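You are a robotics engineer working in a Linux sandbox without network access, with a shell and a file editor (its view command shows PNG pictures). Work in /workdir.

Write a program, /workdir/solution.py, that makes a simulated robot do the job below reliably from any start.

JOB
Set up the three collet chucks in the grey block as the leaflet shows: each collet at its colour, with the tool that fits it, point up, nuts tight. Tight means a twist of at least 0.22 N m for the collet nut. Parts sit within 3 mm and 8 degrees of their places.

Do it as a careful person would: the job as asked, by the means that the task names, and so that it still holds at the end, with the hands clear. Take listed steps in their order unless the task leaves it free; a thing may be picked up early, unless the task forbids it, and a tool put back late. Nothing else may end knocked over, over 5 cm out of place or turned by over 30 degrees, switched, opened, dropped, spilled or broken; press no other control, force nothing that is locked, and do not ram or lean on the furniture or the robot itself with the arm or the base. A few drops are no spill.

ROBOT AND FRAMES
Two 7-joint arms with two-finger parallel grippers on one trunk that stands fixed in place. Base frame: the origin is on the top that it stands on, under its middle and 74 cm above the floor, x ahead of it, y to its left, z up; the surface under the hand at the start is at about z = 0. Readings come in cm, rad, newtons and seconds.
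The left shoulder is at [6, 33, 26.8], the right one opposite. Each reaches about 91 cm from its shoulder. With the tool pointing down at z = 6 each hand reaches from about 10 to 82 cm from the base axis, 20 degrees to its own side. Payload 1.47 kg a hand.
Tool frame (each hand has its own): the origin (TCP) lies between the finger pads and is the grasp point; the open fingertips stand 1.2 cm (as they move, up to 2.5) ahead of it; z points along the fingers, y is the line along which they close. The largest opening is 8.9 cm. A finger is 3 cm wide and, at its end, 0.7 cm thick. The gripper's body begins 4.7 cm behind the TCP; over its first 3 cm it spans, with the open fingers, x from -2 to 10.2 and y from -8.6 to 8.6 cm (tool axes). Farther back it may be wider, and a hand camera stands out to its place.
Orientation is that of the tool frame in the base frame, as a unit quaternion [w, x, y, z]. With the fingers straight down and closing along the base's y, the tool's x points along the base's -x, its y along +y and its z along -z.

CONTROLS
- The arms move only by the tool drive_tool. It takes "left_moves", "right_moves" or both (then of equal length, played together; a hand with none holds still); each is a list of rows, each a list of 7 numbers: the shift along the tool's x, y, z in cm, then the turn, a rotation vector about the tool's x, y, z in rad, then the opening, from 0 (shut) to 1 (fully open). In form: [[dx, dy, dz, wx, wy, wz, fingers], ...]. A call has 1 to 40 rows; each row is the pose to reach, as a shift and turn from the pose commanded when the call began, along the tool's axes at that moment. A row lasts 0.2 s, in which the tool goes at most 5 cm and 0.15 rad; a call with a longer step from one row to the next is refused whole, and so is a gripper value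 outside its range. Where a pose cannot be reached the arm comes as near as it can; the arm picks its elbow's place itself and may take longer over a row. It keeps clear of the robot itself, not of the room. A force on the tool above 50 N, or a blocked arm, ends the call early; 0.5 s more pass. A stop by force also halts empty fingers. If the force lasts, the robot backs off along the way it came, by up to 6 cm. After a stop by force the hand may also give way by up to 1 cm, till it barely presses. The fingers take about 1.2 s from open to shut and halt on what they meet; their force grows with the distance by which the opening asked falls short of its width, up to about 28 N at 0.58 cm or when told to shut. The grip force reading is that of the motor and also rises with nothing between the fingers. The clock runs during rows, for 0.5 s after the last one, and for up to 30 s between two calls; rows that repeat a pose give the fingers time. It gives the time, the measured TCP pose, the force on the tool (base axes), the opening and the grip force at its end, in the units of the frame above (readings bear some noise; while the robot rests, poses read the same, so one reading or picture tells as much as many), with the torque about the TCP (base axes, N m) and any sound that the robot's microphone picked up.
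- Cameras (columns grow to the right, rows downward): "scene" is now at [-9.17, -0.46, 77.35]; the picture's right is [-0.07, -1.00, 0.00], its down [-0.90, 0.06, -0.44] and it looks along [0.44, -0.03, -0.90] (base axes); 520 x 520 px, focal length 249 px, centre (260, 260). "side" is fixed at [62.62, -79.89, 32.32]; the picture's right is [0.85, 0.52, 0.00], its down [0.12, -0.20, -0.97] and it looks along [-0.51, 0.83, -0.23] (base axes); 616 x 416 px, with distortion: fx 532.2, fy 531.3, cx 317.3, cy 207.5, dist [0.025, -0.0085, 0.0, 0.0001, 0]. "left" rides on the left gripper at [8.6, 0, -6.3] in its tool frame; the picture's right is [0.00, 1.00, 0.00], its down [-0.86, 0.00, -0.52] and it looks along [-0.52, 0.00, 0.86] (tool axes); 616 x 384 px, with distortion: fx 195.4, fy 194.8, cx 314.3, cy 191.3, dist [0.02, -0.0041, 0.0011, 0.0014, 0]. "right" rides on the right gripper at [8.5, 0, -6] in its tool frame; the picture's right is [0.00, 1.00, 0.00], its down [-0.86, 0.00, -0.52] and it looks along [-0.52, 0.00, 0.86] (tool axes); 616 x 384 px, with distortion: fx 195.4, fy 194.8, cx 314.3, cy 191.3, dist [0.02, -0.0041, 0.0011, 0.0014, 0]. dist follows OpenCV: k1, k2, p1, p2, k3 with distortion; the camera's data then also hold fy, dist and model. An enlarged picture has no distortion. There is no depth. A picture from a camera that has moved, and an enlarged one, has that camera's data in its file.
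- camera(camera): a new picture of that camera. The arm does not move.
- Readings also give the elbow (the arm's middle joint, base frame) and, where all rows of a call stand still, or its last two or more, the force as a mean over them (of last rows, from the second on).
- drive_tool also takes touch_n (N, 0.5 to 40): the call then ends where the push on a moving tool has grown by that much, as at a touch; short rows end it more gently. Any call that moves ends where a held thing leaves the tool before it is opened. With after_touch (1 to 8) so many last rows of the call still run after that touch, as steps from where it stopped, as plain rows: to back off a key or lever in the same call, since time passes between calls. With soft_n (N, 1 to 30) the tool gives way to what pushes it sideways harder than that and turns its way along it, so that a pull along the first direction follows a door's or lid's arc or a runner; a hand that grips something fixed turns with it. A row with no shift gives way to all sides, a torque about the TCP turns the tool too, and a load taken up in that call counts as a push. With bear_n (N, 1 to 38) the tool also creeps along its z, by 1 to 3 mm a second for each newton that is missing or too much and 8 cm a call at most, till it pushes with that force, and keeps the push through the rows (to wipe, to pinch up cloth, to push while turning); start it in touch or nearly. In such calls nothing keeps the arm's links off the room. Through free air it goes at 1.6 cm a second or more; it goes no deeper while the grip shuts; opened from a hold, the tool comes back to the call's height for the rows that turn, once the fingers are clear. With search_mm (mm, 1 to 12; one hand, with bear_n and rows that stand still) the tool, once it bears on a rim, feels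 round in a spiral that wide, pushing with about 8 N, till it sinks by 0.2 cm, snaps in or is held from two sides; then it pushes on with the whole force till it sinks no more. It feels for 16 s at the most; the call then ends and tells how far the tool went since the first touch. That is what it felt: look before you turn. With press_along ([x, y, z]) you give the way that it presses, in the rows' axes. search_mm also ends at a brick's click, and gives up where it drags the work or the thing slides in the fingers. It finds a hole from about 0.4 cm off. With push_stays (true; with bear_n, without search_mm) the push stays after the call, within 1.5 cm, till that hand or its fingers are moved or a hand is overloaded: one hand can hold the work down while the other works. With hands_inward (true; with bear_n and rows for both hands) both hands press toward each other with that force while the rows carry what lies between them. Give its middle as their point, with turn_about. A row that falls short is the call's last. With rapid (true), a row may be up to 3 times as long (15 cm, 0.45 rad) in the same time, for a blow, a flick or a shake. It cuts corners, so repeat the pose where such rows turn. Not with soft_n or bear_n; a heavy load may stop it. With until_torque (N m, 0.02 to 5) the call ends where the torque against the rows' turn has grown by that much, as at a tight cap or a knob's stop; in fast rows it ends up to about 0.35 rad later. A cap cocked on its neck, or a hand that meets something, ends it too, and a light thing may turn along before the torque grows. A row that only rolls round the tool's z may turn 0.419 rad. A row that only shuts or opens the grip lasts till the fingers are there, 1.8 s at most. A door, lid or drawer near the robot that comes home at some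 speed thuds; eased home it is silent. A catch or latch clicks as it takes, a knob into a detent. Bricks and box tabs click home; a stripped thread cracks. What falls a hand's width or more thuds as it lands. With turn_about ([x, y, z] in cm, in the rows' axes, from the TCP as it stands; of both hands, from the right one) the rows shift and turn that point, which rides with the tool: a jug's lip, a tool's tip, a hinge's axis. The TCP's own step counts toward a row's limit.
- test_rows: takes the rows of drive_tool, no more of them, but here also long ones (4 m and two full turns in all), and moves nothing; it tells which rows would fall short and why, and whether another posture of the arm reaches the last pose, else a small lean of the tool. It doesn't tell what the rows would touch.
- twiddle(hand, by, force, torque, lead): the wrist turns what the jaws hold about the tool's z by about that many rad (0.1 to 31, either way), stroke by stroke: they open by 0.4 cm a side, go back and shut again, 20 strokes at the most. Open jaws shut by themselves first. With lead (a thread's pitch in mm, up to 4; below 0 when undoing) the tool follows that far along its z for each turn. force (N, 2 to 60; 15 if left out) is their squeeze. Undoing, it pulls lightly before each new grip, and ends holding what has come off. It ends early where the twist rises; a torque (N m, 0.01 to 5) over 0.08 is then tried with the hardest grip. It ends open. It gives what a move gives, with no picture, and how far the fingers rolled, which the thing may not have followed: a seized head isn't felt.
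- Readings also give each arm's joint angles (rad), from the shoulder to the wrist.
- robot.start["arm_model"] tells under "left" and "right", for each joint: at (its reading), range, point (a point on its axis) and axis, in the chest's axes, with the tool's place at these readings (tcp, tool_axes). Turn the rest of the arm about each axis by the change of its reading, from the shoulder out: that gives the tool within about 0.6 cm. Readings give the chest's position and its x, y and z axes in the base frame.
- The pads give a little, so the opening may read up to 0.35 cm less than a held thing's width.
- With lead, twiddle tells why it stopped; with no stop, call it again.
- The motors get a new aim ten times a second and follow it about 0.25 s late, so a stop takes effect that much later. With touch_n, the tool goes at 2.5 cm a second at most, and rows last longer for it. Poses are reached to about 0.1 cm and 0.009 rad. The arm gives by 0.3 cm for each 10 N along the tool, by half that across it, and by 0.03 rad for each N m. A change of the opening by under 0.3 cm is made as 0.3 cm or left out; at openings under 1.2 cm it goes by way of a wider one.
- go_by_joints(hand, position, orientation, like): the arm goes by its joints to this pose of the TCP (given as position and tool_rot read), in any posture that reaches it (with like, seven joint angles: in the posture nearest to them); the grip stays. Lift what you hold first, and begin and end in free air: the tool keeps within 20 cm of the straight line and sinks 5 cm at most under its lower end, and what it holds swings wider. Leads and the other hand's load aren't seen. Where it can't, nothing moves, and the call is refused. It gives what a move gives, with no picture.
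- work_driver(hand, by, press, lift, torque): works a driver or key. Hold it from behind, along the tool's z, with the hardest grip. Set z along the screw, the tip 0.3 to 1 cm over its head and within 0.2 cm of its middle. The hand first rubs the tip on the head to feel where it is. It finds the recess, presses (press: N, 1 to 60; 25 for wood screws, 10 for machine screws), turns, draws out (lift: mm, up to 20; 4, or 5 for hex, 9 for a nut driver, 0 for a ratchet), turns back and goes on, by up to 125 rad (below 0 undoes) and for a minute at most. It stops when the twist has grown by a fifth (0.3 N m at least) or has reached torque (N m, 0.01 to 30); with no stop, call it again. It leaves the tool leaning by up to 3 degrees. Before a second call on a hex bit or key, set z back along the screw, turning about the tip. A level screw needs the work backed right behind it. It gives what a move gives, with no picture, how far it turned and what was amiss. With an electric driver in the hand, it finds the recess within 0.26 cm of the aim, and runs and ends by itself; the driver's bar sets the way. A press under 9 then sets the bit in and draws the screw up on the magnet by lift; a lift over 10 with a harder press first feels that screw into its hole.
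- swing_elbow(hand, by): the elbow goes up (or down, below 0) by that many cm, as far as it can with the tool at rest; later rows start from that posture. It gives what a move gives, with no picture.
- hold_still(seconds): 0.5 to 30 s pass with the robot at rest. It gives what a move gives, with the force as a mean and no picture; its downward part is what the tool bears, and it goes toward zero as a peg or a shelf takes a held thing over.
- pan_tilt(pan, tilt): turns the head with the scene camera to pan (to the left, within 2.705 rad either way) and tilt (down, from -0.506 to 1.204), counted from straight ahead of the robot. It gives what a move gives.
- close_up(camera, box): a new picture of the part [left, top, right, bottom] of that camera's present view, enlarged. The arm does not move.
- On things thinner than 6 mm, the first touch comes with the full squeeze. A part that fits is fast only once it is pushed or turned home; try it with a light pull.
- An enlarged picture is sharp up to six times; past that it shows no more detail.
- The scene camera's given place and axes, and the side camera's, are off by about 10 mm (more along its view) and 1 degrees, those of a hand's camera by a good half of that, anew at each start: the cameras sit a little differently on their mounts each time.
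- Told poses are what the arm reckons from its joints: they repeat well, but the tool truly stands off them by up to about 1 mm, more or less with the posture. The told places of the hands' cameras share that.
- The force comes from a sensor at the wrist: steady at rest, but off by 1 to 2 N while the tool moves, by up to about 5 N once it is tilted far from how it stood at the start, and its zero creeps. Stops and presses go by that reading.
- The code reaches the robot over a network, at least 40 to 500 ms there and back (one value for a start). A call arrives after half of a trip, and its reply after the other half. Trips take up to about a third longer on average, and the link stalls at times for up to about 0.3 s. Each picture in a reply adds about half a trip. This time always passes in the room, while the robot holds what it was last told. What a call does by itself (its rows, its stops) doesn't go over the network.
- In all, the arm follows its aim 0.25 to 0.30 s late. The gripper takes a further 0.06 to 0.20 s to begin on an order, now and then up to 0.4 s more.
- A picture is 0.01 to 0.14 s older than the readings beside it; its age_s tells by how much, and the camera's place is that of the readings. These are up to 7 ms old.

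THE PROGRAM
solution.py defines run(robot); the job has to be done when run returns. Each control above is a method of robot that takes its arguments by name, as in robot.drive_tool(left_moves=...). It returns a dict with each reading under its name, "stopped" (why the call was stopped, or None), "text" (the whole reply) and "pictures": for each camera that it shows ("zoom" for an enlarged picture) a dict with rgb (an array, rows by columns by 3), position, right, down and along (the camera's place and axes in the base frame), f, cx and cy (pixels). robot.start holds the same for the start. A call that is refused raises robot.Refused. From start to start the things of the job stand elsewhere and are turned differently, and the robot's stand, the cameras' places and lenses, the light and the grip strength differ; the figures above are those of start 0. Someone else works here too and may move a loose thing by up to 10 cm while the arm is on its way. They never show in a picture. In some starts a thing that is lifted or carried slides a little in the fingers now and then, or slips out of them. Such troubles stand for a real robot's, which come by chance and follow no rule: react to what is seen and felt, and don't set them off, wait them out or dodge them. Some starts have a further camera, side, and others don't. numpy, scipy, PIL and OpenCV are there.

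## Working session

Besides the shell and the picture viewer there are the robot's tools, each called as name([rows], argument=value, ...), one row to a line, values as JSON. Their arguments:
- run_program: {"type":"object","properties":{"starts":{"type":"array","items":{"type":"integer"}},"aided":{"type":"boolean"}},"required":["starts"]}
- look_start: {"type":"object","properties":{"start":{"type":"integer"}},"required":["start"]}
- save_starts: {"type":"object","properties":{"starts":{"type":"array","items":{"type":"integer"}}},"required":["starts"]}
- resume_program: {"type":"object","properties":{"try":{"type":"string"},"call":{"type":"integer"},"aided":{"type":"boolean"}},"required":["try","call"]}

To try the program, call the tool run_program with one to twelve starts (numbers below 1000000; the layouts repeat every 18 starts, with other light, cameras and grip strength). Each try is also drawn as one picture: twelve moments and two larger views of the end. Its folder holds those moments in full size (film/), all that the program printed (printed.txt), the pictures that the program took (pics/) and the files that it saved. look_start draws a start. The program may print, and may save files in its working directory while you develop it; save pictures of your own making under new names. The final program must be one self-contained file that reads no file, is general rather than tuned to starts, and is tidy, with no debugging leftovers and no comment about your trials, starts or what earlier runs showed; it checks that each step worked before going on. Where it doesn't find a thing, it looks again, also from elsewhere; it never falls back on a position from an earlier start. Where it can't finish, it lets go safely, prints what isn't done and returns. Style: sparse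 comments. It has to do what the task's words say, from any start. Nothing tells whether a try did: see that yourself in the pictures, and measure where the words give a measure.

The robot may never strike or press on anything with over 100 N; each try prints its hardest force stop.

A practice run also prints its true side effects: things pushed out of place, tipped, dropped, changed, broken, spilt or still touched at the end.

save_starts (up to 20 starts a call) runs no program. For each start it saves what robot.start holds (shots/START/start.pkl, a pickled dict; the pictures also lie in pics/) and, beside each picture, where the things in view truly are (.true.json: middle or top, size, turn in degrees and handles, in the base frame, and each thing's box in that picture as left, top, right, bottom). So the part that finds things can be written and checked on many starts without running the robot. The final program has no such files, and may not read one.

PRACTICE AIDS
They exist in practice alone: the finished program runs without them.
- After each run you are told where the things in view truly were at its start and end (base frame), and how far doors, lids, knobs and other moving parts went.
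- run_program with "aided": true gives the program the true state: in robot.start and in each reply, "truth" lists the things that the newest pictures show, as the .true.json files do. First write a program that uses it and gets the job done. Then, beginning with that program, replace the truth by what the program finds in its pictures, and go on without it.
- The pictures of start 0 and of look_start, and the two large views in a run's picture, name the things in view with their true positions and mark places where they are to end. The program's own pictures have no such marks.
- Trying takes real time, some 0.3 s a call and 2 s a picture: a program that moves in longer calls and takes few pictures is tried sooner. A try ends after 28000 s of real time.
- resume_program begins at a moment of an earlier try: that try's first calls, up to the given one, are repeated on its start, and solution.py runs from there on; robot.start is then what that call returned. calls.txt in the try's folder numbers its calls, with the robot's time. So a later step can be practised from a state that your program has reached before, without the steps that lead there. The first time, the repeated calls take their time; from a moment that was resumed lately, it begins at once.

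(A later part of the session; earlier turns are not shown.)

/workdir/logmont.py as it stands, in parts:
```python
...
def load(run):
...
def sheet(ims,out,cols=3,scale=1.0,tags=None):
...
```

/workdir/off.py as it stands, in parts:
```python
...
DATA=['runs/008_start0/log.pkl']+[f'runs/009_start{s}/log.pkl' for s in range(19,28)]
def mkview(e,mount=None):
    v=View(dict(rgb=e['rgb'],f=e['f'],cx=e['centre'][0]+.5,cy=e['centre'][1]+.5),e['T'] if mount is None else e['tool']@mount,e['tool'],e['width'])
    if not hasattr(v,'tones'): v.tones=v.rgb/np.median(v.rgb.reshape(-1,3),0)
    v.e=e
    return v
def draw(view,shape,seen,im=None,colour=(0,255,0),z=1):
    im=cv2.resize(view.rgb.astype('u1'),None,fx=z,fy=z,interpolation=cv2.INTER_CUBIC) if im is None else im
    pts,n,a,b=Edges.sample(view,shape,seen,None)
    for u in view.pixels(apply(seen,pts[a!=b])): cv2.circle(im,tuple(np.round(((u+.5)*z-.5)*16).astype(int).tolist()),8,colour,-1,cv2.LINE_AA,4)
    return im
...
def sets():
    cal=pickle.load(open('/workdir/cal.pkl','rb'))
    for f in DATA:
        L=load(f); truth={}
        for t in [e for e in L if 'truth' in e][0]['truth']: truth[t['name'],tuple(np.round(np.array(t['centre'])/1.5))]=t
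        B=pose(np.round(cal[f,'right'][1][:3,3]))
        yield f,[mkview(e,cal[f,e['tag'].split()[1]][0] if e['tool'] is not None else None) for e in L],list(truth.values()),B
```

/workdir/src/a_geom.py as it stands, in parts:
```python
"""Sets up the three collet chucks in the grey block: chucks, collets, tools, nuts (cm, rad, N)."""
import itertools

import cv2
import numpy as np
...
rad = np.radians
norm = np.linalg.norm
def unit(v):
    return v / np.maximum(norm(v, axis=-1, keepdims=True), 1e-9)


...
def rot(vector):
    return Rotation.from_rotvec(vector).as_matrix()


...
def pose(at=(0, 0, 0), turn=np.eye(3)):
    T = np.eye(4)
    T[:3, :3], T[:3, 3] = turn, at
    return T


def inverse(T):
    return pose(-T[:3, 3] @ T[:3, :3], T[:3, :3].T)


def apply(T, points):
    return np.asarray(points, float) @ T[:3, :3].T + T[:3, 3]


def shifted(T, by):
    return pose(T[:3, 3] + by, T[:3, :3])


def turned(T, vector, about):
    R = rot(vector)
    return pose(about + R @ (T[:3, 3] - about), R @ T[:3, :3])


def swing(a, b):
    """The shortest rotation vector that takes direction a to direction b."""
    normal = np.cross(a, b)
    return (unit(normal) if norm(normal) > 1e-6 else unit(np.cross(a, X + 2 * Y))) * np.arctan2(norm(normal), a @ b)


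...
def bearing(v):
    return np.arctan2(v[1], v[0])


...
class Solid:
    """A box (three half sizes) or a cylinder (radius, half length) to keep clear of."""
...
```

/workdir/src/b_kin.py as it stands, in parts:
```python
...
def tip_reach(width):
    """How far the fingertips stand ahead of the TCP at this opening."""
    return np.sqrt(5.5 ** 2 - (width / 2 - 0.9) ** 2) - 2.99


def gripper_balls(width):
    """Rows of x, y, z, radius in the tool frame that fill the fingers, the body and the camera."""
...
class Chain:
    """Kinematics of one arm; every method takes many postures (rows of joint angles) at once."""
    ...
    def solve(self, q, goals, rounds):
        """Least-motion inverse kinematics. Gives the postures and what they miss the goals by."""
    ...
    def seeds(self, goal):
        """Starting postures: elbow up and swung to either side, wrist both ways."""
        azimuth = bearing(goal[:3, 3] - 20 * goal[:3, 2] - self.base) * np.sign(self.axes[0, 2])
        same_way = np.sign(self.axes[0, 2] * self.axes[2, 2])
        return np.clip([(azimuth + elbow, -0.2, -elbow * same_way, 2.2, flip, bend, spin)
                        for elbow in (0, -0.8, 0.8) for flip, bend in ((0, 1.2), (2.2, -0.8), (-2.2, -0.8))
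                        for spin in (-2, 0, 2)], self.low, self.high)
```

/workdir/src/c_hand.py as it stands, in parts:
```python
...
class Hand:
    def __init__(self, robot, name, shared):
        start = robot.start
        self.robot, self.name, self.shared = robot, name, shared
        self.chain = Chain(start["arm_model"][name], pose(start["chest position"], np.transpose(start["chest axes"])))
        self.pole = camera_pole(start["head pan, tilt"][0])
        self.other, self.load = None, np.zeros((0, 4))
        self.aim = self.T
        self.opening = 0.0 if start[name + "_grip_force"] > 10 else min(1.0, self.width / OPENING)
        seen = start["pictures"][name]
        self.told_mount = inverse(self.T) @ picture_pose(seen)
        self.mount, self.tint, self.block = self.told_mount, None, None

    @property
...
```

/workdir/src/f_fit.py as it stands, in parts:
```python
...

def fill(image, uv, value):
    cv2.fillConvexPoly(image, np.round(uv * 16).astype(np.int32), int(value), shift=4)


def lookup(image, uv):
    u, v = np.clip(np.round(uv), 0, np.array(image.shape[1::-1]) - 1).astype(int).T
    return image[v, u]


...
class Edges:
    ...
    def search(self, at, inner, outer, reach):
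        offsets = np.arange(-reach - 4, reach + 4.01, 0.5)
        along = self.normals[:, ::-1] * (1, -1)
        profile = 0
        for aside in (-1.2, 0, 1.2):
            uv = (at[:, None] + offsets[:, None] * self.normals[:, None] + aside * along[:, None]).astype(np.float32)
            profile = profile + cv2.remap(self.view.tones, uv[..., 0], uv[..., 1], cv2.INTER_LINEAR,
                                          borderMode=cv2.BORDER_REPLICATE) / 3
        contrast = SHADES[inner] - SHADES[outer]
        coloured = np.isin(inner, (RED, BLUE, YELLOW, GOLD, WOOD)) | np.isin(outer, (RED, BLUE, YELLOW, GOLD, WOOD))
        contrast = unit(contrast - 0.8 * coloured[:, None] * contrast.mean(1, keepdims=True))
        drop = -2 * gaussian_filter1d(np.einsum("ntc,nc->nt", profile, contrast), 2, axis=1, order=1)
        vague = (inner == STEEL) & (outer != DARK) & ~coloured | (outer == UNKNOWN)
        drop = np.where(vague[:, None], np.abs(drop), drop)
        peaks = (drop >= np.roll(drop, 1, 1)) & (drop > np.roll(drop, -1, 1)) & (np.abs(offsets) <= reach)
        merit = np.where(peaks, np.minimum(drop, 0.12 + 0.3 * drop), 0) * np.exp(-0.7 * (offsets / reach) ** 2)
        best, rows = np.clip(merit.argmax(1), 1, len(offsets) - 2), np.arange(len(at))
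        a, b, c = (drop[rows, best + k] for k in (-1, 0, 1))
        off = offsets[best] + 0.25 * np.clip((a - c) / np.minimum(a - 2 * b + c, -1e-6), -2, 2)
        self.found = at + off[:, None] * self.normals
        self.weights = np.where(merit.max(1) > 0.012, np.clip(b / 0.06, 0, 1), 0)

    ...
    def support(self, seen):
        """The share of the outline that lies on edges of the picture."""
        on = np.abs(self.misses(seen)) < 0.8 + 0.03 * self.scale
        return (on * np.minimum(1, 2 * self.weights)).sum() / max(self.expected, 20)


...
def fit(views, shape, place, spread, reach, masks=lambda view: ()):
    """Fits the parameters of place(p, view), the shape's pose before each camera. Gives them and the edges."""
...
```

View /workdir/v/a.png

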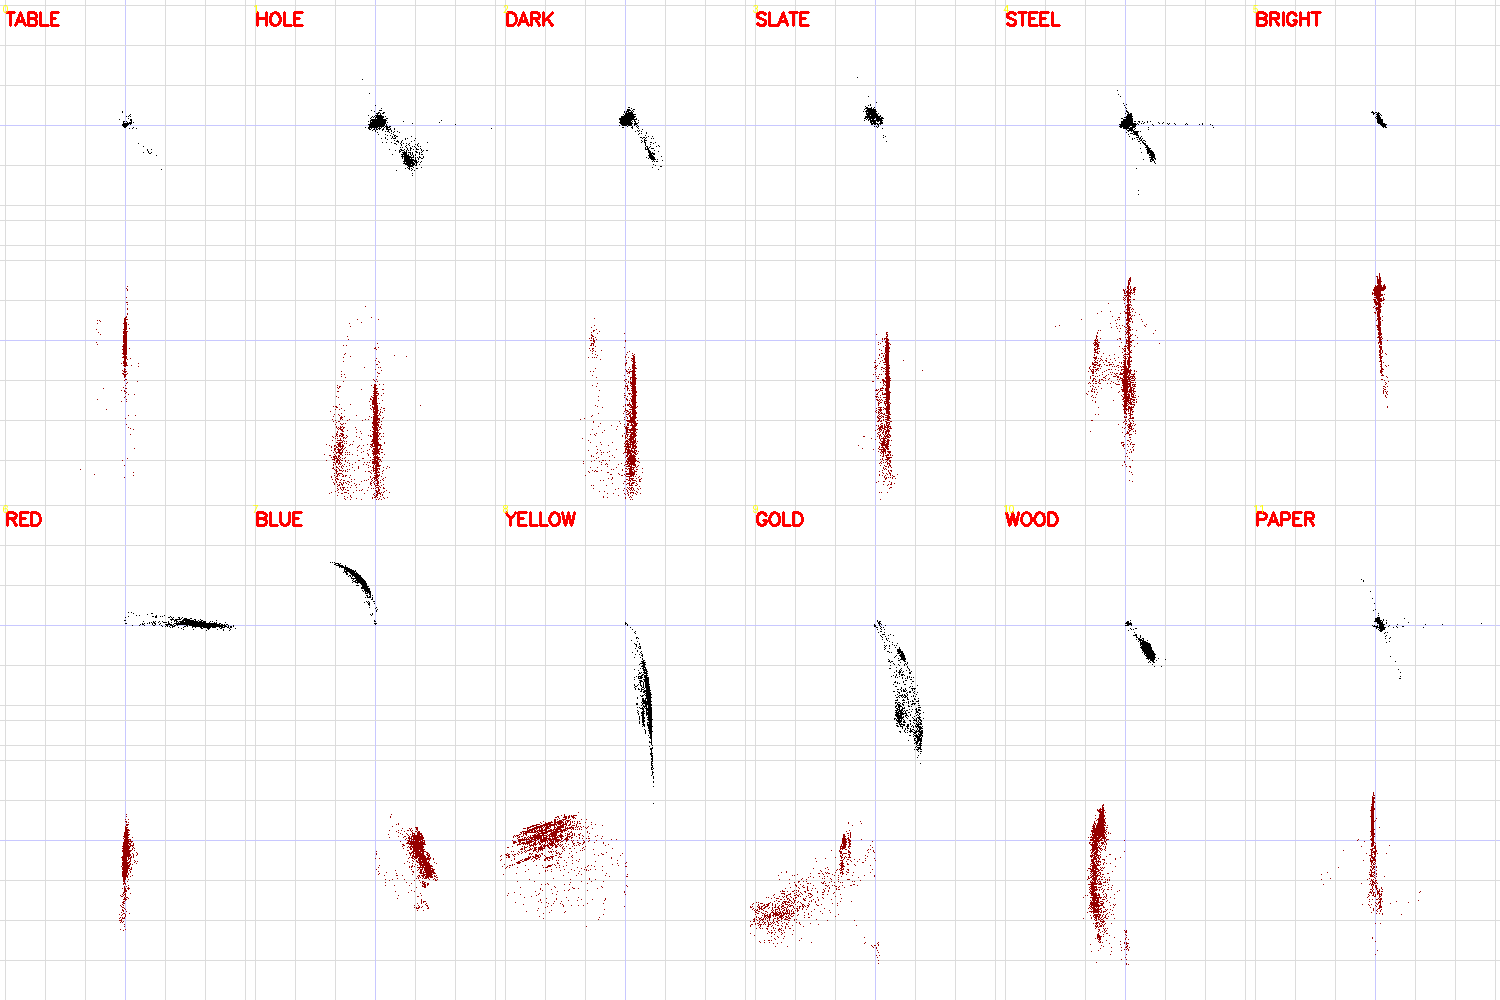

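View /workdir/v/a1.png

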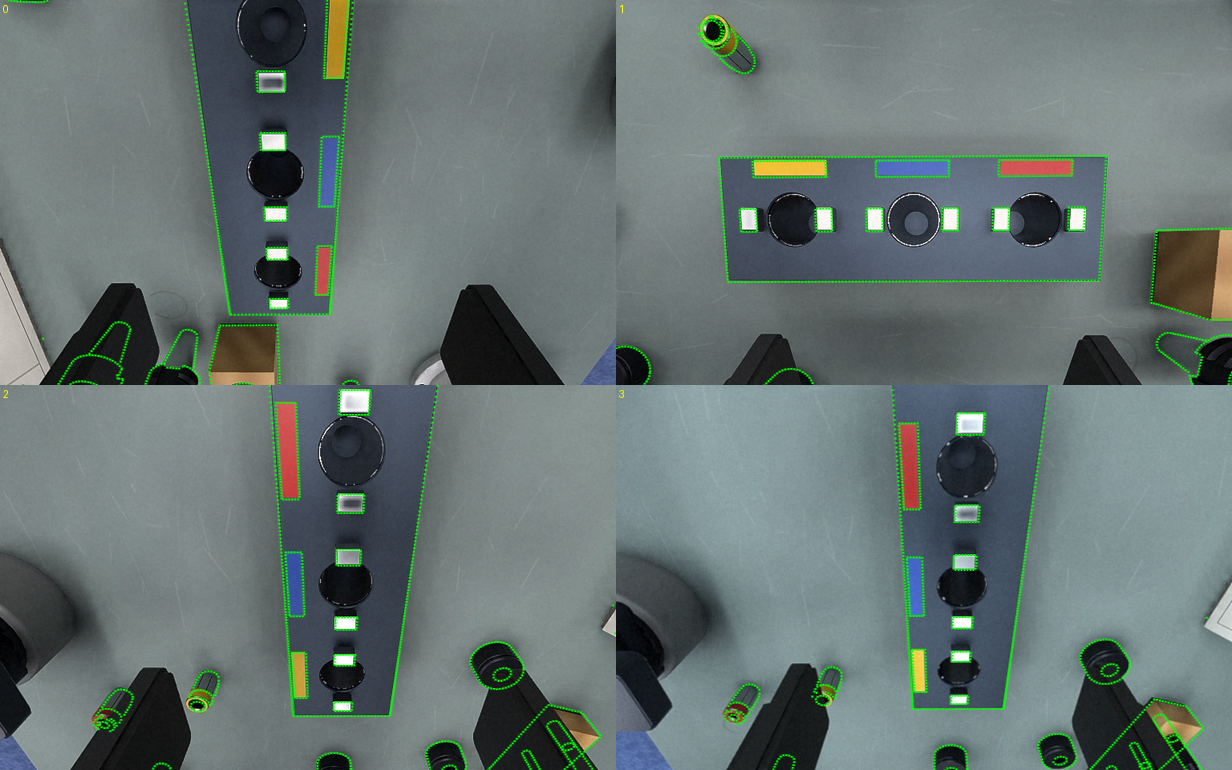

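```bash
cd /workdir && cat > src/d_see.py <<'EOF'


# ---------------------------------------------------------------- pictures

TABLE, HOLE, DARK, SLATE, STEEL, BRIGHT, RED, BLUE, YELLOW, GOLD, WOOD, PAPER, UNKNOWN = range(13)
SHADES = np.array([(1, 1, 1), (.1, .1, .1), (.3, .27, .32), (.5, .55, .7), (1.05, 1, 1.05), (1.8, 1.6, 1.7),
                   (1.7, .5, .5), (.5, .7, 1.6), (1.9, 1.4, .3), (1.2, .7, .1), (1.4, 1, .65), (1.6, 1.5, 1.4), (1, 1, 1)])
COLOURED = (RED, BLUE, YELLOW, GOLD, WOOD)


def ramp(x, zero, one):
    return np.clip((x - zero) / (one - zero), 0, 1)


def hues(tones):
    """Lightness, redness and blueness on a log scale."""
    r, g, b = np.moveaxis(np.log(tones + 0.06) - np.log(1.06), -1, 0).astype(np.float32)
    return (r + g + b) / 3, r - g, b - g


def likeness(tones):
    """For each material, how much each pixel (given relative to the table's colour) looks like it."""
    light, a, b = hues(tones)
    chroma = np.hypot(a, b)
    grey, black = ramp(chroma, 0.28, 0.18), ramp(light, -0.7, -1.05)
    table = ramp(chroma, 0.075, 0.04) * (1 - black) * ramp(light, 0.55, 0.35)
    bluish = ramp(b, 0.035, 0.07) * grey
    dark = np.maximum(black * grey, bluish * ramp(light, -0.05, -0.3) * ramp(a, -0.04, 0))
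    warm = ramp(-b, 0.1, 0.2) * ramp(a, 0.03, 0.1) * ramp(a + b, 0.45, 0.25)
    golden = ramp(-b - a, 0.15, 0.35)
    wood = warm * (1 - golden) * ramp(a, 0.1, 0.17)
    return np.array([
        table, ramp(light, -0.4, -0.8), dark,
        np.maximum(black * grey, bluish * ramp(light, 0.3, 0.1) * ramp(a, 0.06, 0.02)),
        np.maximum(grey * (1 - 0.3 * table - 0.6 * dark), 0.4 * wood), grey * (0.4 + 0.6 * ramp(light, 0, 0.35)),
        ramp(a + b, 0.2, 0.45) * ramp(a, 0.2, 0.35), ramp(b, 0.24, 0.36), warm * golden, warm * golden,
        np.maximum(wood, 0.4 * black),
        np.maximum(0.45, ramp(a - b, 0.03, 0.06) * ramp(chroma, 0.2, 0.14) * ramp(light, -0.6, -0.3)) * (1 - table),
        1 + 0 * table], np.float32)


def picture_pose(picture):
    axes = np.transpose([picture["right"], picture["down"], picture["along"]])
    return pose(picture["position"], Rotation.from_matrix(axes).as_matrix())


class Lens:
    """A pinhole camera at pose T (x to the right, y down, z along the view)."""

    def __init__(self, T, f, centre, size):
        self.T, self.f, self.centre, self.size = T, f, np.array(centre, float), np.array(size)

    def pixels(self, seen):
        return self.centre + self.f * seen[..., :2] / np.maximum(seen[..., 2:], 0.5)

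    def project(self, points):
        return self.pixels(apply(inverse(self.T), points))

    def at_height(self, uv, z):
        uv = (np.asarray(uv, float) - self.centre) / self.f
        rays = np.concatenate([uv, np.ones_like(uv[..., :1])], -1) @ self.T[:3, :3].T
        return self.T[:3, 3] + rays * (z - self.T[2, 3]) / np.minimum(rays[..., 2:], -0.02)

    def scale(self, point):
        """Pixels for each cm at that point."""
        return self.f / max(0.5, apply(inverse(self.T), point)[2])

    def inside(self, uv, border=0):
        return ((uv >= border) & (uv <= self.size - 1 - border)).all(-1)

    def grid(self):
        return np.stack(np.meshgrid(*map(np.arange, self.size)), -1)


class View(Lens):
    """An undistorted picture whose colours are taken relative to the table's."""

    def __init__(self, picture, T, camera):
        self.rgb = np.asarray(picture["rgb"], np.float32)
        super().__init__(T, picture["f"], (picture["cx"] - 0.5, picture["cy"] - 0.5), self.rgb.shape[1::-1])
        self.camera = camera
        smooth = cv2.GaussianBlur(self.rgb, (0, 0), 0.9)
        floor = self.at_height(self.grid(), 0)
        self.on_table = (np.abs(floor[..., 0] - 33) < 41) & (np.abs(floor[..., 1]) < 73)
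        if camera.tint is None:
            camera.tint = commonest_colour(smooth[(np.abs(floor[..., 0] - 25) < 25) & (np.abs(floor[..., 1]) < 55)])
        light, a, b = hues(smooth / camera.tint)
        bare = self.on_table & (np.hypot(a, b) < 0.03) & (np.abs(light) < 0.6)
        tint = np.median(smooth[bare], 0) if bare.mean() > 0.1 else camera.tint
        self.tones = (self.rgb / tint).astype(np.float32)
        self.likeness = likeness(smooth / tint)


def commonest_colour(pixels):
    pixels = pixels[pixels.min(1) > 45]
    _, a, b = hues(pixels / 130)
    counts, *bounds = np.histogram2d(a, b, 80, [(-0.4, 0.4)] * 2)
    i, j = np.unravel_index(cv2.GaussianBlur(counts, (0, 0), 1).argmax(), counts.shape)
    return np.median(pixels[np.hypot(a - bounds[0][i] - 0.005, b - bounds[1][j] - 0.005) < 0.025], 0)


class Camera:
    """A camera on its mount: a hand, or the head, which is never turned."""

    def __init__(self, robot, name, carrier=lambda: np.eye(4)):
        self.robot, self.name, self.carrier = robot, name, carrier
        self.full = robot.start["pictures"][name]
        self.mount = inverse(carrier()) @ picture_pose(self.full)
        self.tint, self.calibrated = None, False

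    def take(self, point=None, radius=1000.0):
        """A picture, enlarged to that radius round the point."""
        T = self.carrier() @ self.mount
        seen = 20 * Z if point is None else apply(inverse(T), point)
        size = np.array(self.full["rgb"].shape[1::-1])
        off = seen[:2] / max(seen[2], 0.5)
        half = np.clip(self.full["f"] * radius / norm(seen) * (1 + off @ off), size[1] / 12, size[1] / 2) * size / size[1]
        centre = np.clip((self.full["cx"], self.full["cy"]) + self.full["f"] * off, half, size - half)
        box = [int(round(v)) for v in (*(centre - half), *(centre + half))]
        view = View(self.robot.close_up(camera=self.name, box=box)["pictures"]["zoom"], T, self)
        view.carrier = self.carrier()
        return view
EOF
cat > src/e_shapes.py <<'EOF'


# ---------------------------------------------------------------- what the things look like

def circle(z, radius, y=0.0):
    angles = np.linspace(0, 2 * np.pi, 48, endpoint=False)
    return np.stack([radius * np.cos(angles), y + radius * np.sin(angles), z + 0 * angles], 1)


def lathe(material, *profile):
    return material, np.vstack([circle(z, radius) for z, radius in profile]), None


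def disc(material, z, radius, side=1, y=0.0):
    return material, circle(z, radius, y), side * Z


def box(material, xs, ys, zs, normal=None):
    return material, np.array(list(itertools.product(xs, ys, zs)), float), normal


class Shape:
    """Convex pieces (material, corners, normal if flat) stacked along z, with the foot at the origin.

    key is the material to search for. bulk lists (pose, half sizes) of the solids that fill the shape."""

    def __init__(self, name, key, pieces, bulk=None, count=1):
        self.name, self.key, self.pieces, self.count = name, key, pieces, count
        self.corners = np.vstack([piece[1] for piece in pieces])
        low, high = self.corners.min(0), self.corners.max(0)
        self.middle, self.length, self.radius = (low + high) / 2, high[2], high[1]
        self.span = norm(self.corners - self.middle, axis=1).max()
        self.levels = np.array([piece[1][:, 2].mean() for piece in pieces]).round(3)
        self.round = bulk is None
        self.bulk = bulk or [(pose((0, 0, (a + b) / 2)), (radius, (b - a) / 2)) for a, b, radius in
                             {(c[:, 2].min(), c[:, 2].max(), norm(c[:, :2], axis=1).max().round(2))
                              for _, c, normal in pieces if normal is None and len(c) > 8}]

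    def outlines(self, lens, seen):
        """Material, pixels and corners of each piece's outline, back to front; seen is the pose before the lens."""
        eye = inverse(seen)[:3, 3]
        for k in np.argsort(-np.abs(self.levels - eye[2]), kind="stable"):
            material, corners, normal = self.pieces[k]
            if normal is None or normal @ unit(eye - corners[0]) > 0.05:
                points = apply(seen, corners)
                if points[:, 2].max() > 1:
                    uv = np.clip(lens.pixels(points), -2e4, 2e4)
                    hull = cv2.convexHull(uv.astype(np.float32), returnPoints=False)[:, 0]
                    yield material, uv[hull], corners[hull]

    def paint(self, image, lens, T, value=None):
        for material, uv, _ in self.outlines(lens, inverse(lens.T) @ T):
            fill(image, uv, material if value is None else value)
        return image

    def settled(self, T, floor=0.0):
        return shifted(T, Z * (floor - apply(T, self.corners)[:, 2].min()))


def fill(image, uv, value):
    cv2.fillConvexPoly(image, np.round(np.clip(uv, -2e4, 2e4) * 16).astype(np.int32), int(value), shift=4)


BLOCK_TOP, SOCKETS = 5.36, (7.5, 0, -7.5)
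CARRIER_PITCH, RACK_PITCH = 6.8, 4.8


def block_shape():
    pieces = [box(SLATE, (-3.82, 3.82), (-13.9, 13.9), (0, 0.4)), box(SLATE, (-3.82, 3.82), (-11.78, 11.78), (0, BLOCK_TOP))]
    for colour, y in zip((RED, BLUE, YELLOW), SOCKETS):
        label = (y - 2.23, y + 2.23)
        pieces += [box(colour, (-3.61, -2.645), label, [BLOCK_TOP], Z), box(colour, [-3.82], label, (3.65, 4.95), -X)]
        pieces += [box(BRIGHT, (-0.67, 0.67), (y + side * 1.77, y + side * 2.72), [BLOCK_TOP + 0.82], Z) for side in (-1, 1)]
    return Shape("grey block", BLUE, pieces, [(pose((0, 0, 0.3)), (3.82, 13.9, 0.3)), (pose((0, 0, 2.7)), (3.82, 11.8, 2.7)),
                                              (pose((0, 0, 5.6)), (0.7, 10.3, 0.6))])


def chuck_shape():
    wing = np.linspace(-1, 1, 21) * np.arccos(0.805 / 2.3)
    flange = [(DARK, np.array([(2.3 * np.sin(a), side * 2.3 * np.cos(a), z) for a in wing for z in (4.8, 6.7)]), None)
              for side in (-1, 1)] + [box(DARK, (-1.63, 1.63), (-0.9, 0.9), (4.8, 6.7))]
    return Shape("chuck", DARK, [lathe(STEEL, (0, 0.89), (4.8, 1.59)), *flange, lathe(STEEL, (6.7, 1.53), (8.3, 1.53)),
                                 lathe(STEEL, (8.3, 1.39), (9.5, 1.39), (9.6, 1.3))], count=3)


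def collet_shape(name, colour, bore):
    return Shape(name, colour, [lathe(STEEL, (0, 0.87), (0.7, 1), (2.45, 1)), lathe(colour, (2.45, 1), (3.27, 1)),
                                lathe(STEEL, (3.27, 1), (3.4, 0.9)), disc(colour, 3.4, 0.88),
                                disc(STEEL, 3.4, bore + 0.15), disc(HOLE, 3.4, bore)])


def tool_shape(name, material, radius, tip):
    return Shape(name, material, [lathe(material, (0, radius), (8.4, radius), (8.8, tip))])


def wooden_shape(name, half, pitch, hole):
    x, y, z = half
    return Shape(name, WOOD, [box(WOOD, (-x, x), (-y, y), (0.25, 2 * z))]
                 + [disc(HOLE, 2 * z, hole, y=k * pitch) for k in (-1, 0, 1) if hole], [(pose((0, 0, z)), half)])


def fingers_shape(width):
    tip, pad = tip_reach(width), width / 2
    return Shape("fingers", DARK, [box(DARK, (-1.5, 1.5), (side * pad, side * (pad + 0.6)), (tip - 3.7, tip))
                                   for side in (-1, 1)], bulk=[None])


BLOCK, CHUCK = block_shape(), chuck_shape()
CARRIER = wooden_shape("chuck carrier", (2.9, 10, 2.7), CARRIER_PITCH, 1.62)
RACK = wooden_shape("drill block", (2, 7, 1.5), RACK_PITCH, 0)
LEAFLET = Shape("leaflet", PAPER, [(PAPER, np.array([(x, y, z) for x, z in ((-9.65, 0), (9.65, 26.5)) for y in (-21, 21)]), None)],
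                [(pose((1.6, 0, 12.1), rot(Y * 0.63)), (2, 21, 16.4)), (pose((4, 0, 9)), (6, 21, 9))])
NUT = Shape("nut", DARK, [lathe(DARK, (0, 1.9), (1.8, 1.89), (2.05, 1.75)), disc(HOLE, 2.05, 0.74), disc(HOLE, 0, 1.4, -1)],
            count=3)
COLLETS = [collet_shape("red collet", RED, 0.42), collet_shape("blue collet", BLUE, 0.52),
           collet_shape("yellow collet", YELLOW, 0.62)]
TOOLS = [tool_shape("gold drill", GOLD, 0.4, 0.05), tool_shape("silver reamer", STEEL, 0.5, 0.38),
         tool_shape("black tap", DARK, 0.6, 0.35)]
EOF
python3 - <<'EOF'
s=open('/workdir/src/f_fit.py').read()
i=s.index('def fill('); j=s.index('def lookup'); s=s[:i]+s[j:]
s=s.replace("np.isin(inner, (RED, BLUE, YELLOW, GOLD, WOOD)) | np.isin(outer, (RED, BLUE, YELLOW, GOLD, WOOD))","np.isin(inner, COLOURED) | np.isin(outer, COLOURED)")
s+='''

class Evidence:
    """What each pixel tells for each material, beyond what the known things (the backdrop) account for."""

    def __init__(self, view, backdrop):
        self.view, self.open = view, (backdrop == TABLE).astype(np.float32)
        self.gains = view.likeness - np.take_along_axis(view.likeness, backdrop[None], 0)
        self.gains = np.where(backdrop == TABLE, self.gains, np.maximum(self.gains, 0))
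        self.gains[TABLE] = (view.likeness[TABLE] - 1) * self.open
        self.seen = (backdrop != UNKNOWN).astype(np.float32)

    def spots(self, shape, count):
        """Places that show most of the shape's key material."""
        piece = np.vstack([corners for material, corners, _ in shape.pieces if material == shape.key])
        size = 1.0 if shape is BLOCK else np.clip(np.ptp(piece, axis=0)[:2].min() / 3, 0.3, 4)
        height = min(piece[:, 2].mean(), 4 if shape.round else 20)
        view, found = self.view, []
        blur = np.clip(size * view.scale(view.at_height(view.size / 2, height)), 1.5, 40)
        small = cv2.resize(np.maximum(self.gains[shape.key], 0), None, fx=1.5 / blur, fy=1.5 / blur, interpolation=cv2.INTER_AREA)
        small = cv2.GaussianBlur(small, (0, 0), 1.5)
        for _ in range(count):
            v, u = np.unravel_index(small.argmax(), small.shape)
            if small[v, u] < 0.07:
                break
            found.append(view.at_height((np.array([u, v]) + 0.5) * blur / 1.5 - 0.5, height))
            cv2.circle(small, (int(u), int(v)), 5, 0, -1)
        return found, height

    def match(self, shape, poses, reach):
        """The best of the poses, each shifted level by up to reach: its gain (cm2), its share of a full match, itself."""
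        view, middle = self.view, np.mean([apply(T, shape.middle) for T in poses], 0)
        eye, scale = view.T[:3, 3], 28 / shape.span
        spread = max(norm(apply(T, shape.middle) - middle) for T in poses)
        half, slide = int(36 + spread * scale), int(np.ceil(reach * scale))
        aimed = pose(eye, rot(swing(view.T[:3, 2], unit(middle - eye))) @ view.T[:3, :3])
        lens = Lens(aimed, scale * norm(middle - eye), (half, half), (2 * half + 1,) * 2)
        side = 2 * (half + slide) + 1
        fine = (np.stack(np.meshgrid(*[np.arange(2 * side)] * 2, indexing="xy"), -1) - side + 0.5) / 2 / lens.f
        uv = view.project(apply(aimed, 10 * np.dstack([fine, np.ones(fine.shape[:2])]))).astype(np.float32)

        def warped(image):
            return cv2.resize(cv2.remap(image, uv, None, cv2.INTER_LINEAR), (side, side), interpolation=cv2.INTER_AREA)

        gains = {m: warped(self.gains[m]) for m in {TABLE} | {piece[0] for piece in shape.pieces}}
        worth = {TABLE: 0.5, STEEL: 0.6, HOLE: 0.7, **dict.fromkeys((RED, BLUE, YELLOW), 2.0)}
        best = None
        for T in poses:
            stencil = shape.paint(np.zeros(lens.size, np.uint8), lens, T)
            masks = {m: stencil == m for m in gains}
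            masks[TABLE] = masks[TABLE] & (cv2.dilate(stencil, np.ones((9, 9))) > 0)
            score = sum(worth.get(m, 1) * cv2.matchTemplate(gains[m], mask.astype(np.float32), cv2.TM_CCORR)
                        for m, mask in masks.items() if mask.any())
            if best is None or score.max() > best[0]:
                best = score.max(), np.unravel_index(score.argmax(), score.shape), T, masks
        gain, (v, u), T, masks = best
        window = np.s_[v:v + 2 * half + 1, u:u + 2 * half + 1]
        due = sum(worth.get(m, 1) * (0.4 if m == STEEL else 1) * mask for m, mask in masks.items() if m != TABLE)
        shown = (due * warped(self.open)[window]).sum() / due.sum()
        centre = apply(T, shape.middle)
        moved = lens.at_height(lens.project(centre) + (u - slide, v - slide), centre[2])
        return Match(shape, shifted(T, moved - centre), gain / scale ** 2, gain / due.sum() / max(shown, 0.5),
                     (due * warped(self.seen)[window]).sum() / due.sum())


Match = namedtuple("Match", "shape T gain share seen")
'''
open('/workdir/src/f_fit.py','w').write(s)
s=open('/workdir/src/a_geom.py').read()
s=s.replace("import itertools\n","import itertools\nfrom collections import namedtuple\n")
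open('/workdir/src/a_geom.py','w').write(s)
s=open('/workdir/src/c_hand.py').read()
s=s.replace('''        seen = start["pictures"][name]
        self.told_mount = inverse(self.T) @ picture_pose(seen)
        self.mount, self.tint, self.block = self.told_mount, None, None
''','''        self.camera = Camera(robot, name, lambda: self.T)
''')
open('/workdir/src/c_hand.py','w').write(s)
EOF
cat > src/g_world.py <<'EOF'


# ---------------------------------------------------------------- keeping track of the things

class Thing:
    """A shape at pose T, known to about error cm. It is fixed once it sits in the grey block."""

    def __init__(self, shape, T, error=0.1):
        self.shape, self.T, self.error, self.fixed, self.holder = shape, T, error, False, None

    middle = property(lambda self: apply(self.T, self.shape.middle))
    axis = property(lambda self: self.T[:3, 2])
    upright = property(lambda self: self.T[2, 2] > 0.9)

    def solids(self):
        return [Solid(self.T @ T, half, min(self.error, 1.0)) for T, half in self.shape.bulk]


def stances(shape, at):
    """The ways in which a shape can rest on the table with its key material near that place."""
    def placed(turn, anchor):
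        T = pose(at - turn @ anchor, turn)
        return shape.settled(T) if shape.round else shifted(T, -Z * T[2, 3])

    key = np.vstack([corners for material, corners, _ in shape.pieces if material == shape.key]).mean(0)
    if shape in (BLOCK, LEAFLET):
        return [placed(rot(Z * rad(yaw)), key) for yaw in range(-40, 41, 5)]
    if not shape.round:
        return [placed(rot(Z * rad(yaw)), key) for yaw in range(0, 180, 6)]
    out = [] if shape in TOOLS else [placed(rot(Z * rad(yaw)), key) for yaw in range(0, 180, 15 if shape is CHUCK else 180)]
    out += [placed(rot(X * np.pi), key)] if shape is NUT or shape in COLLETS else []
    return out + [placed(rot(Z * rad(yaw)) @ rot(Y * rad(80 if shape is CHUCK else 90)), key)
                  for yaw in range(0, 360, 10 if shape in TOOLS else 20)]


def paint_balls(image, lens, balls, value):
    for centre, radius in zip(apply(inverse(lens.T), balls[:, :3]), balls[:, 3]):
        if centre[2] > 0 and norm(centre) > 1.3 * radius:
            shrink = 1 - radius ** 2 / (centre @ centre)
            rim = centre * shrink + circle(0, radius * np.sqrt(shrink))[::3] @ rot(swing(Z, unit(centre))).T
            fill(image, lens.pixels(rim), value)


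class World:
    def __init__(self):
        self.things = []

    def every(self, shape):
        return [thing for thing in self.things if thing.shape is shape]

    def solids(self, *left_out):
        return [solid for thing in self.things if thing not in left_out for solid in thing.solids()]

    def backdrop(self, view, *left_out):
        """The material that each pixel should show without those things."""
        image = np.where(view.on_table, TABLE, UNKNOWN).astype(np.uint8)
        things = [thing for thing in self.things if thing not in left_out]
        for thing in sorted(things, key=lambda t: (t.shape.round, -norm(t.middle - view.T[:3, 3]))):
            if thing.shape in (BLOCK, LEAFLET):
                rim = thing.shape.paint(np.zeros_like(image), view, thing.T, 1)
                image[cv2.dilate(rim, np.ones((7, 7))) > 0] = UNKNOWN if thing.shape is LEAFLET else SLATE
            thing.shape.paint(image, view, thing.T)
        image[view.blocked] = UNKNOWN
        return image

    def masks(self, view, thing):
        """What lies behind the thing in this picture, and what hides it."""
        hidden = view.blocked.astype(np.uint8)
        eye = view.T[:3, 3]
        for other in self.things:
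            if other is not thing and other.shape.round and norm(other.middle - eye) < norm(thing.middle - eye):
                other.shape.paint(hidden, view, other.T, 1)
        return self.backdrop(view, thing), cv2.dilate(hidden, np.ones((5, 5))) > 0

    def floor_under(self, shape, T):
        """The height that a thing standing there rests on."""
        for carrier in self.every(CARRIER) if shape is CHUCK and T[2, 2] > 0.9 else []:
            if (np.abs(apply(inverse(carrier.T), T[:3, 3])[:2]) < (2.5, 9.5)).all():
                return 0.6
        return 0.5 if shape in TOOLS and T[2, 2] > 0.9 else 0.0

    def refine(self, thing, views, reach):
        """Fits a resting thing's pose to the pictures' edges. Gives the share of its outline that they bear out."""
        shape, start, middle = thing.shape, thing.T, thing.middle
        lying = abs(start[2, 2]) < 0.9
        floor = self.floor_under(shape, start)
        across = unit(np.cross(Z, thing.axis))

        def moved(p):
            T = shifted(turned(turned(start, thing.axis * p[4], middle), Z * p[2] + across * p[3], middle), (p[0], p[1], 0))
            return shape.settled(T, floor) if shape.round else T

        masks = {view: self.masks(view, thing) for view in views}
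        spread = (1, 1, 0.2 * (lying or shape is CHUCK or not shape.round), 0.1 * (lying and shape is CHUCK), 0)
        p, edges = fit(views, shape, lambda p, view: inverse(view.T) @ moved(p), spread, reach, masks.get)
        thing.T = moved(p)
        return np.mean([e.support(inverse(e.view.T) @ thing.T) for e in edges])

    def discover(self, view, shapes):
        """Adds the things of these shapes that the picture shows and that are not known yet."""
        found = []
        evidence = Evidence(view, self.backdrop(view))
        matches = []
        for shape in shapes:
            for spot in evidence.spots(shape, 2 * shape.count + 3)[0]:
                first = evidence.match(shape, stances(shape, spot), 0.5 * shape.span)
                if first.share > 0.1:
                    T = shape.settled(first.T, self.floor_under(shape, first.T)) if shape.round else first.T
                    matches.append(evidence.match(shape, [T], 0.15 * shape.span))
        for match in sorted(matches, key=lambda m: -m.gain):
            if match.share > 0.3:
                match = evidence.match(match.shape, [match.T], 0.1 * match.shape.span)
            if match.share > 0.4 and match.seen > 0.5:
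                thing = Thing(match.shape, match.T, view.error)
                self.things.append(thing)
                thing.match, thing.support = match, self.refine(thing, [view], 0.12 * match.shape.span)
                found.append(thing)
                evidence = Evidence(view, self.backdrop(view))
        return found
EOF
python3 - <<'EOF'
s=open('/workdir/off.py').read()
i=s.index('def mkview'); j=s.index('def draw')
s=s[:i]+'''class Cam:
    def __init__(s): s.tint=None
START=None
def chains(f):
    import pickle,re
    n=int(re.search(r'start(\\d+)',f).group(1))%18; d=pickle.load(open(f'/workdir/shots/{n}/start.pkl','rb'))
    ch=pose(d['chest position'],np.transpose(d['chest axes']))
    return {h:Chain(d['arm_model'][h],ch) for h in('left','right')},d['head pan, tilt'][0]
PARK={'left':np.array([1.487,-0.436,0,2.197,0,1.382,-1.5]),'right':np.array([-1.487,-0.436,0,2.197,0,1.382,-1.5])}
def mkview(e,mount=None,cam=None,ch=None):
    tool=e['tool']
    v=View(dict(rgb=e['rgb'],f=e['f'],cx=e['centre'][0]+.5,cy=e['centre'][1]+.5),e['T'] if mount is None else tool@mount,cam or Cam())
    v.e=e; v.tool=v.carrier=tool; v.error=.5
    m=np.zeros(v.size[::-1],'u1')
    if ch:
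        balls=[]
        for name,c in ch[0].items():
            q=PARK[name] if name=='right' else np.array([-0.541,-0.635,-0.716,2.175,-0.401,1.482,-1.121])
            if tool is not None and name in e['tag']:
                g=gripper_balls(e['width']); balls.append(np.c_[apply(tool,g[:,:3]),g[:,3]+.3])
                qq,miss=c.solve(c.seeds(tool),tool,30); q=qq[np.argmin(miss+.01*abs(qq[:,2]))]
            balls.append(np.c_[c.balls(q[None])[0],c.radii+1.5][:8])
            balls.append([(*(c.base+Z*z),r) for z,r in((0,7),(6,6),(12,6),(18,6))]+[(*(c.base+(-7.5,0,3)),4)])
        P=pose(turn=rot(Z*ch[1])); balls.append(np.c_[apply(P,[(0,0,2),(0,0,7),(5.5,0,9.5),(-5,0,9.5)]+list(np.linspace((1.5,0,10),(-7,0,62),14))),[6,5.5,4.5,4.5]+[3]*14])
        paint_balls(m,v,np.vstack(balls),1)
    v.blocked=m>0
    return v
'''+s[j:]
s=s.replace("yield f,[mkview(e,cal[f,e['tag'].split()[1]][0] if e['tool'] is not None else None) for e in L]","cams={k:Cam() for k in('left','right','scene')}; ch=chains(f)\n        yield f,[mkview(e,cal[f,e['tag'].split()[1]][0],cams[e['tag'].split()[1]],ch) if e['tool'] is not None else mkview(e,None,cams['scene'],ch) for e in L]")
open('/workdir/off.py','w').write(s)
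EOF
cat > g9.py <<'EOF'
exec(open('off.py').read())
ims=[]
for f,V,truth,B in sets():
    t0=time.time(); W=World(); v=V[0]
    W.discover(v,[BLOCK]); W.discover(v,[LEAFLET]); W.discover(v,[CARRIER,RACK])
    print(f[5:16],round(time.time()-t0,1),B[:2,3],[(t['centre'][:2],t['yaw']+90) for t in truth if 'leaf' in t['name']])
    for t in W.things: print('   ',t.shape.name,t.T[:2,3],round(np.degrees(bearing(t.T[:,0]))),np.array([t.match.gain,t.match.share,t.match.seen,t.support]))
    im=None
    for t in W.things: im=draw(v,t.shape,inverse(v.T)@t.T,im)
    im[v.blocked]=im[v.blocked]*(1,.7,.7); ims.append(im[80:400])
sheet(ims,'v/a.png',3)
EOF
python3 g9.py
```

```text
008_start0/ 1.3 [27. -5.] [([53.6, 1.2], -16.0)]
    grey block [26.759 -7.053] 1 [189.02    0.644   1.      0.922]
    leaflet [53.552 -0.712] -15 [733.885   0.869   0.598   0.591]
    chuck carrier [29.854 21.615] 1 [121.498   0.782   1.      0.93 ]
    drill block [ 46.072 -35.538] 175 [59.01   0.821  0.981  0.964]
009_start19 1.1 [27.  5.] [([61.0, 17.9], -6.0)]
    chuck carrier [28.803 35.288] 0 [95.953  0.793  0.79   1.   ]
    drill block [ 45.539 -17.874] 163 [57.153  0.77   1.     1.   ]
009_start20 1.2 [ 27. -20.] [([64.8, -21.8], -1.0)]
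    grey block [ 27.545 -19.721] -1 [171.143   0.585   1.      0.948]
    chuck carrier [19.974  9.24 ] 17 [102.303   0.754   0.897   0.805]
009_start21 1.1 [ 22. -30.] [([57.5, -37.7], 4.0)]
    chuck carrier [26.838 -1.007] -1 [123.828   0.798   1.      1.   ]
009_start22 1.3 [ 27. -25.] [([57.6, -23.9], -2.0)]
    grey block [ 26.199 -23.553] 0 [149.407   0.663   0.784   0.894]
    leaflet [ 52.529 -22.579] -3 [631.102   0.87    0.513   0.661]
    chuck carrier [17.415  8.987] 21 [107.384   0.783   0.924   1.   ]
009_start23 1.2 [27.  5.] [([59.7, 9.9], 0.0)]
    chuck carrier [22.533 27.044] 151 [67.897  0.519  0.986  0.584]
    drill block [42.804 -8.775] 24 [56.31   0.779  1.     0.86 ]
009_start24 1.2 [ 22. -20.] [([55.5, -12.3], -7.0)]
    grey block [ 21.927 -20.101] 0 [180.334   0.651   0.97    0.94 ]
    leaflet [ 51.712 -12.175] -7 [692.641   0.857   0.564   0.634]
    drill block [16.972  4.045] 174 [38.111  0.679  0.793  0.35 ]
    drill block [ 36.948 -33.826] 15 [34.024  0.785  0.647  0.6  ]
009_start25 1.1 [ 22. -10.] [([58.0, -7.7], -2.0)]
    grey block [ 22.338 -10.855] 1 [201.232   0.683   1.      0.873]
    chuck carrier [25.382 18.508] 1 [123.946   0.812   1.      0.957]
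009_start26 1.3 [ 27. -15.] [([60.2, -19.0], -1.0)]
    grey block [ 28.454 -14.302] 0 [169.601   0.573   1.      0.902]
    leaflet [ 59.789 -17.497] -8 [471.351   0.627   0.524   0.476]
    chuck carrier [26.855 12.313] 175 [113.423   0.741   1.      0.868]
009_start27 1.3 [ 27. -15.] [([64.6, -10.1], -1.0)]
    grey block [ 25.884 -15.385] -1 [169.432   0.577   1.      0.894]
    chuck carrier [29.573 12.69 ] -1 [120.463   0.775   1.      0.841]
    drill block [ 46.595 -31.972] 174 [55.416  0.754  1.     0.929]
```

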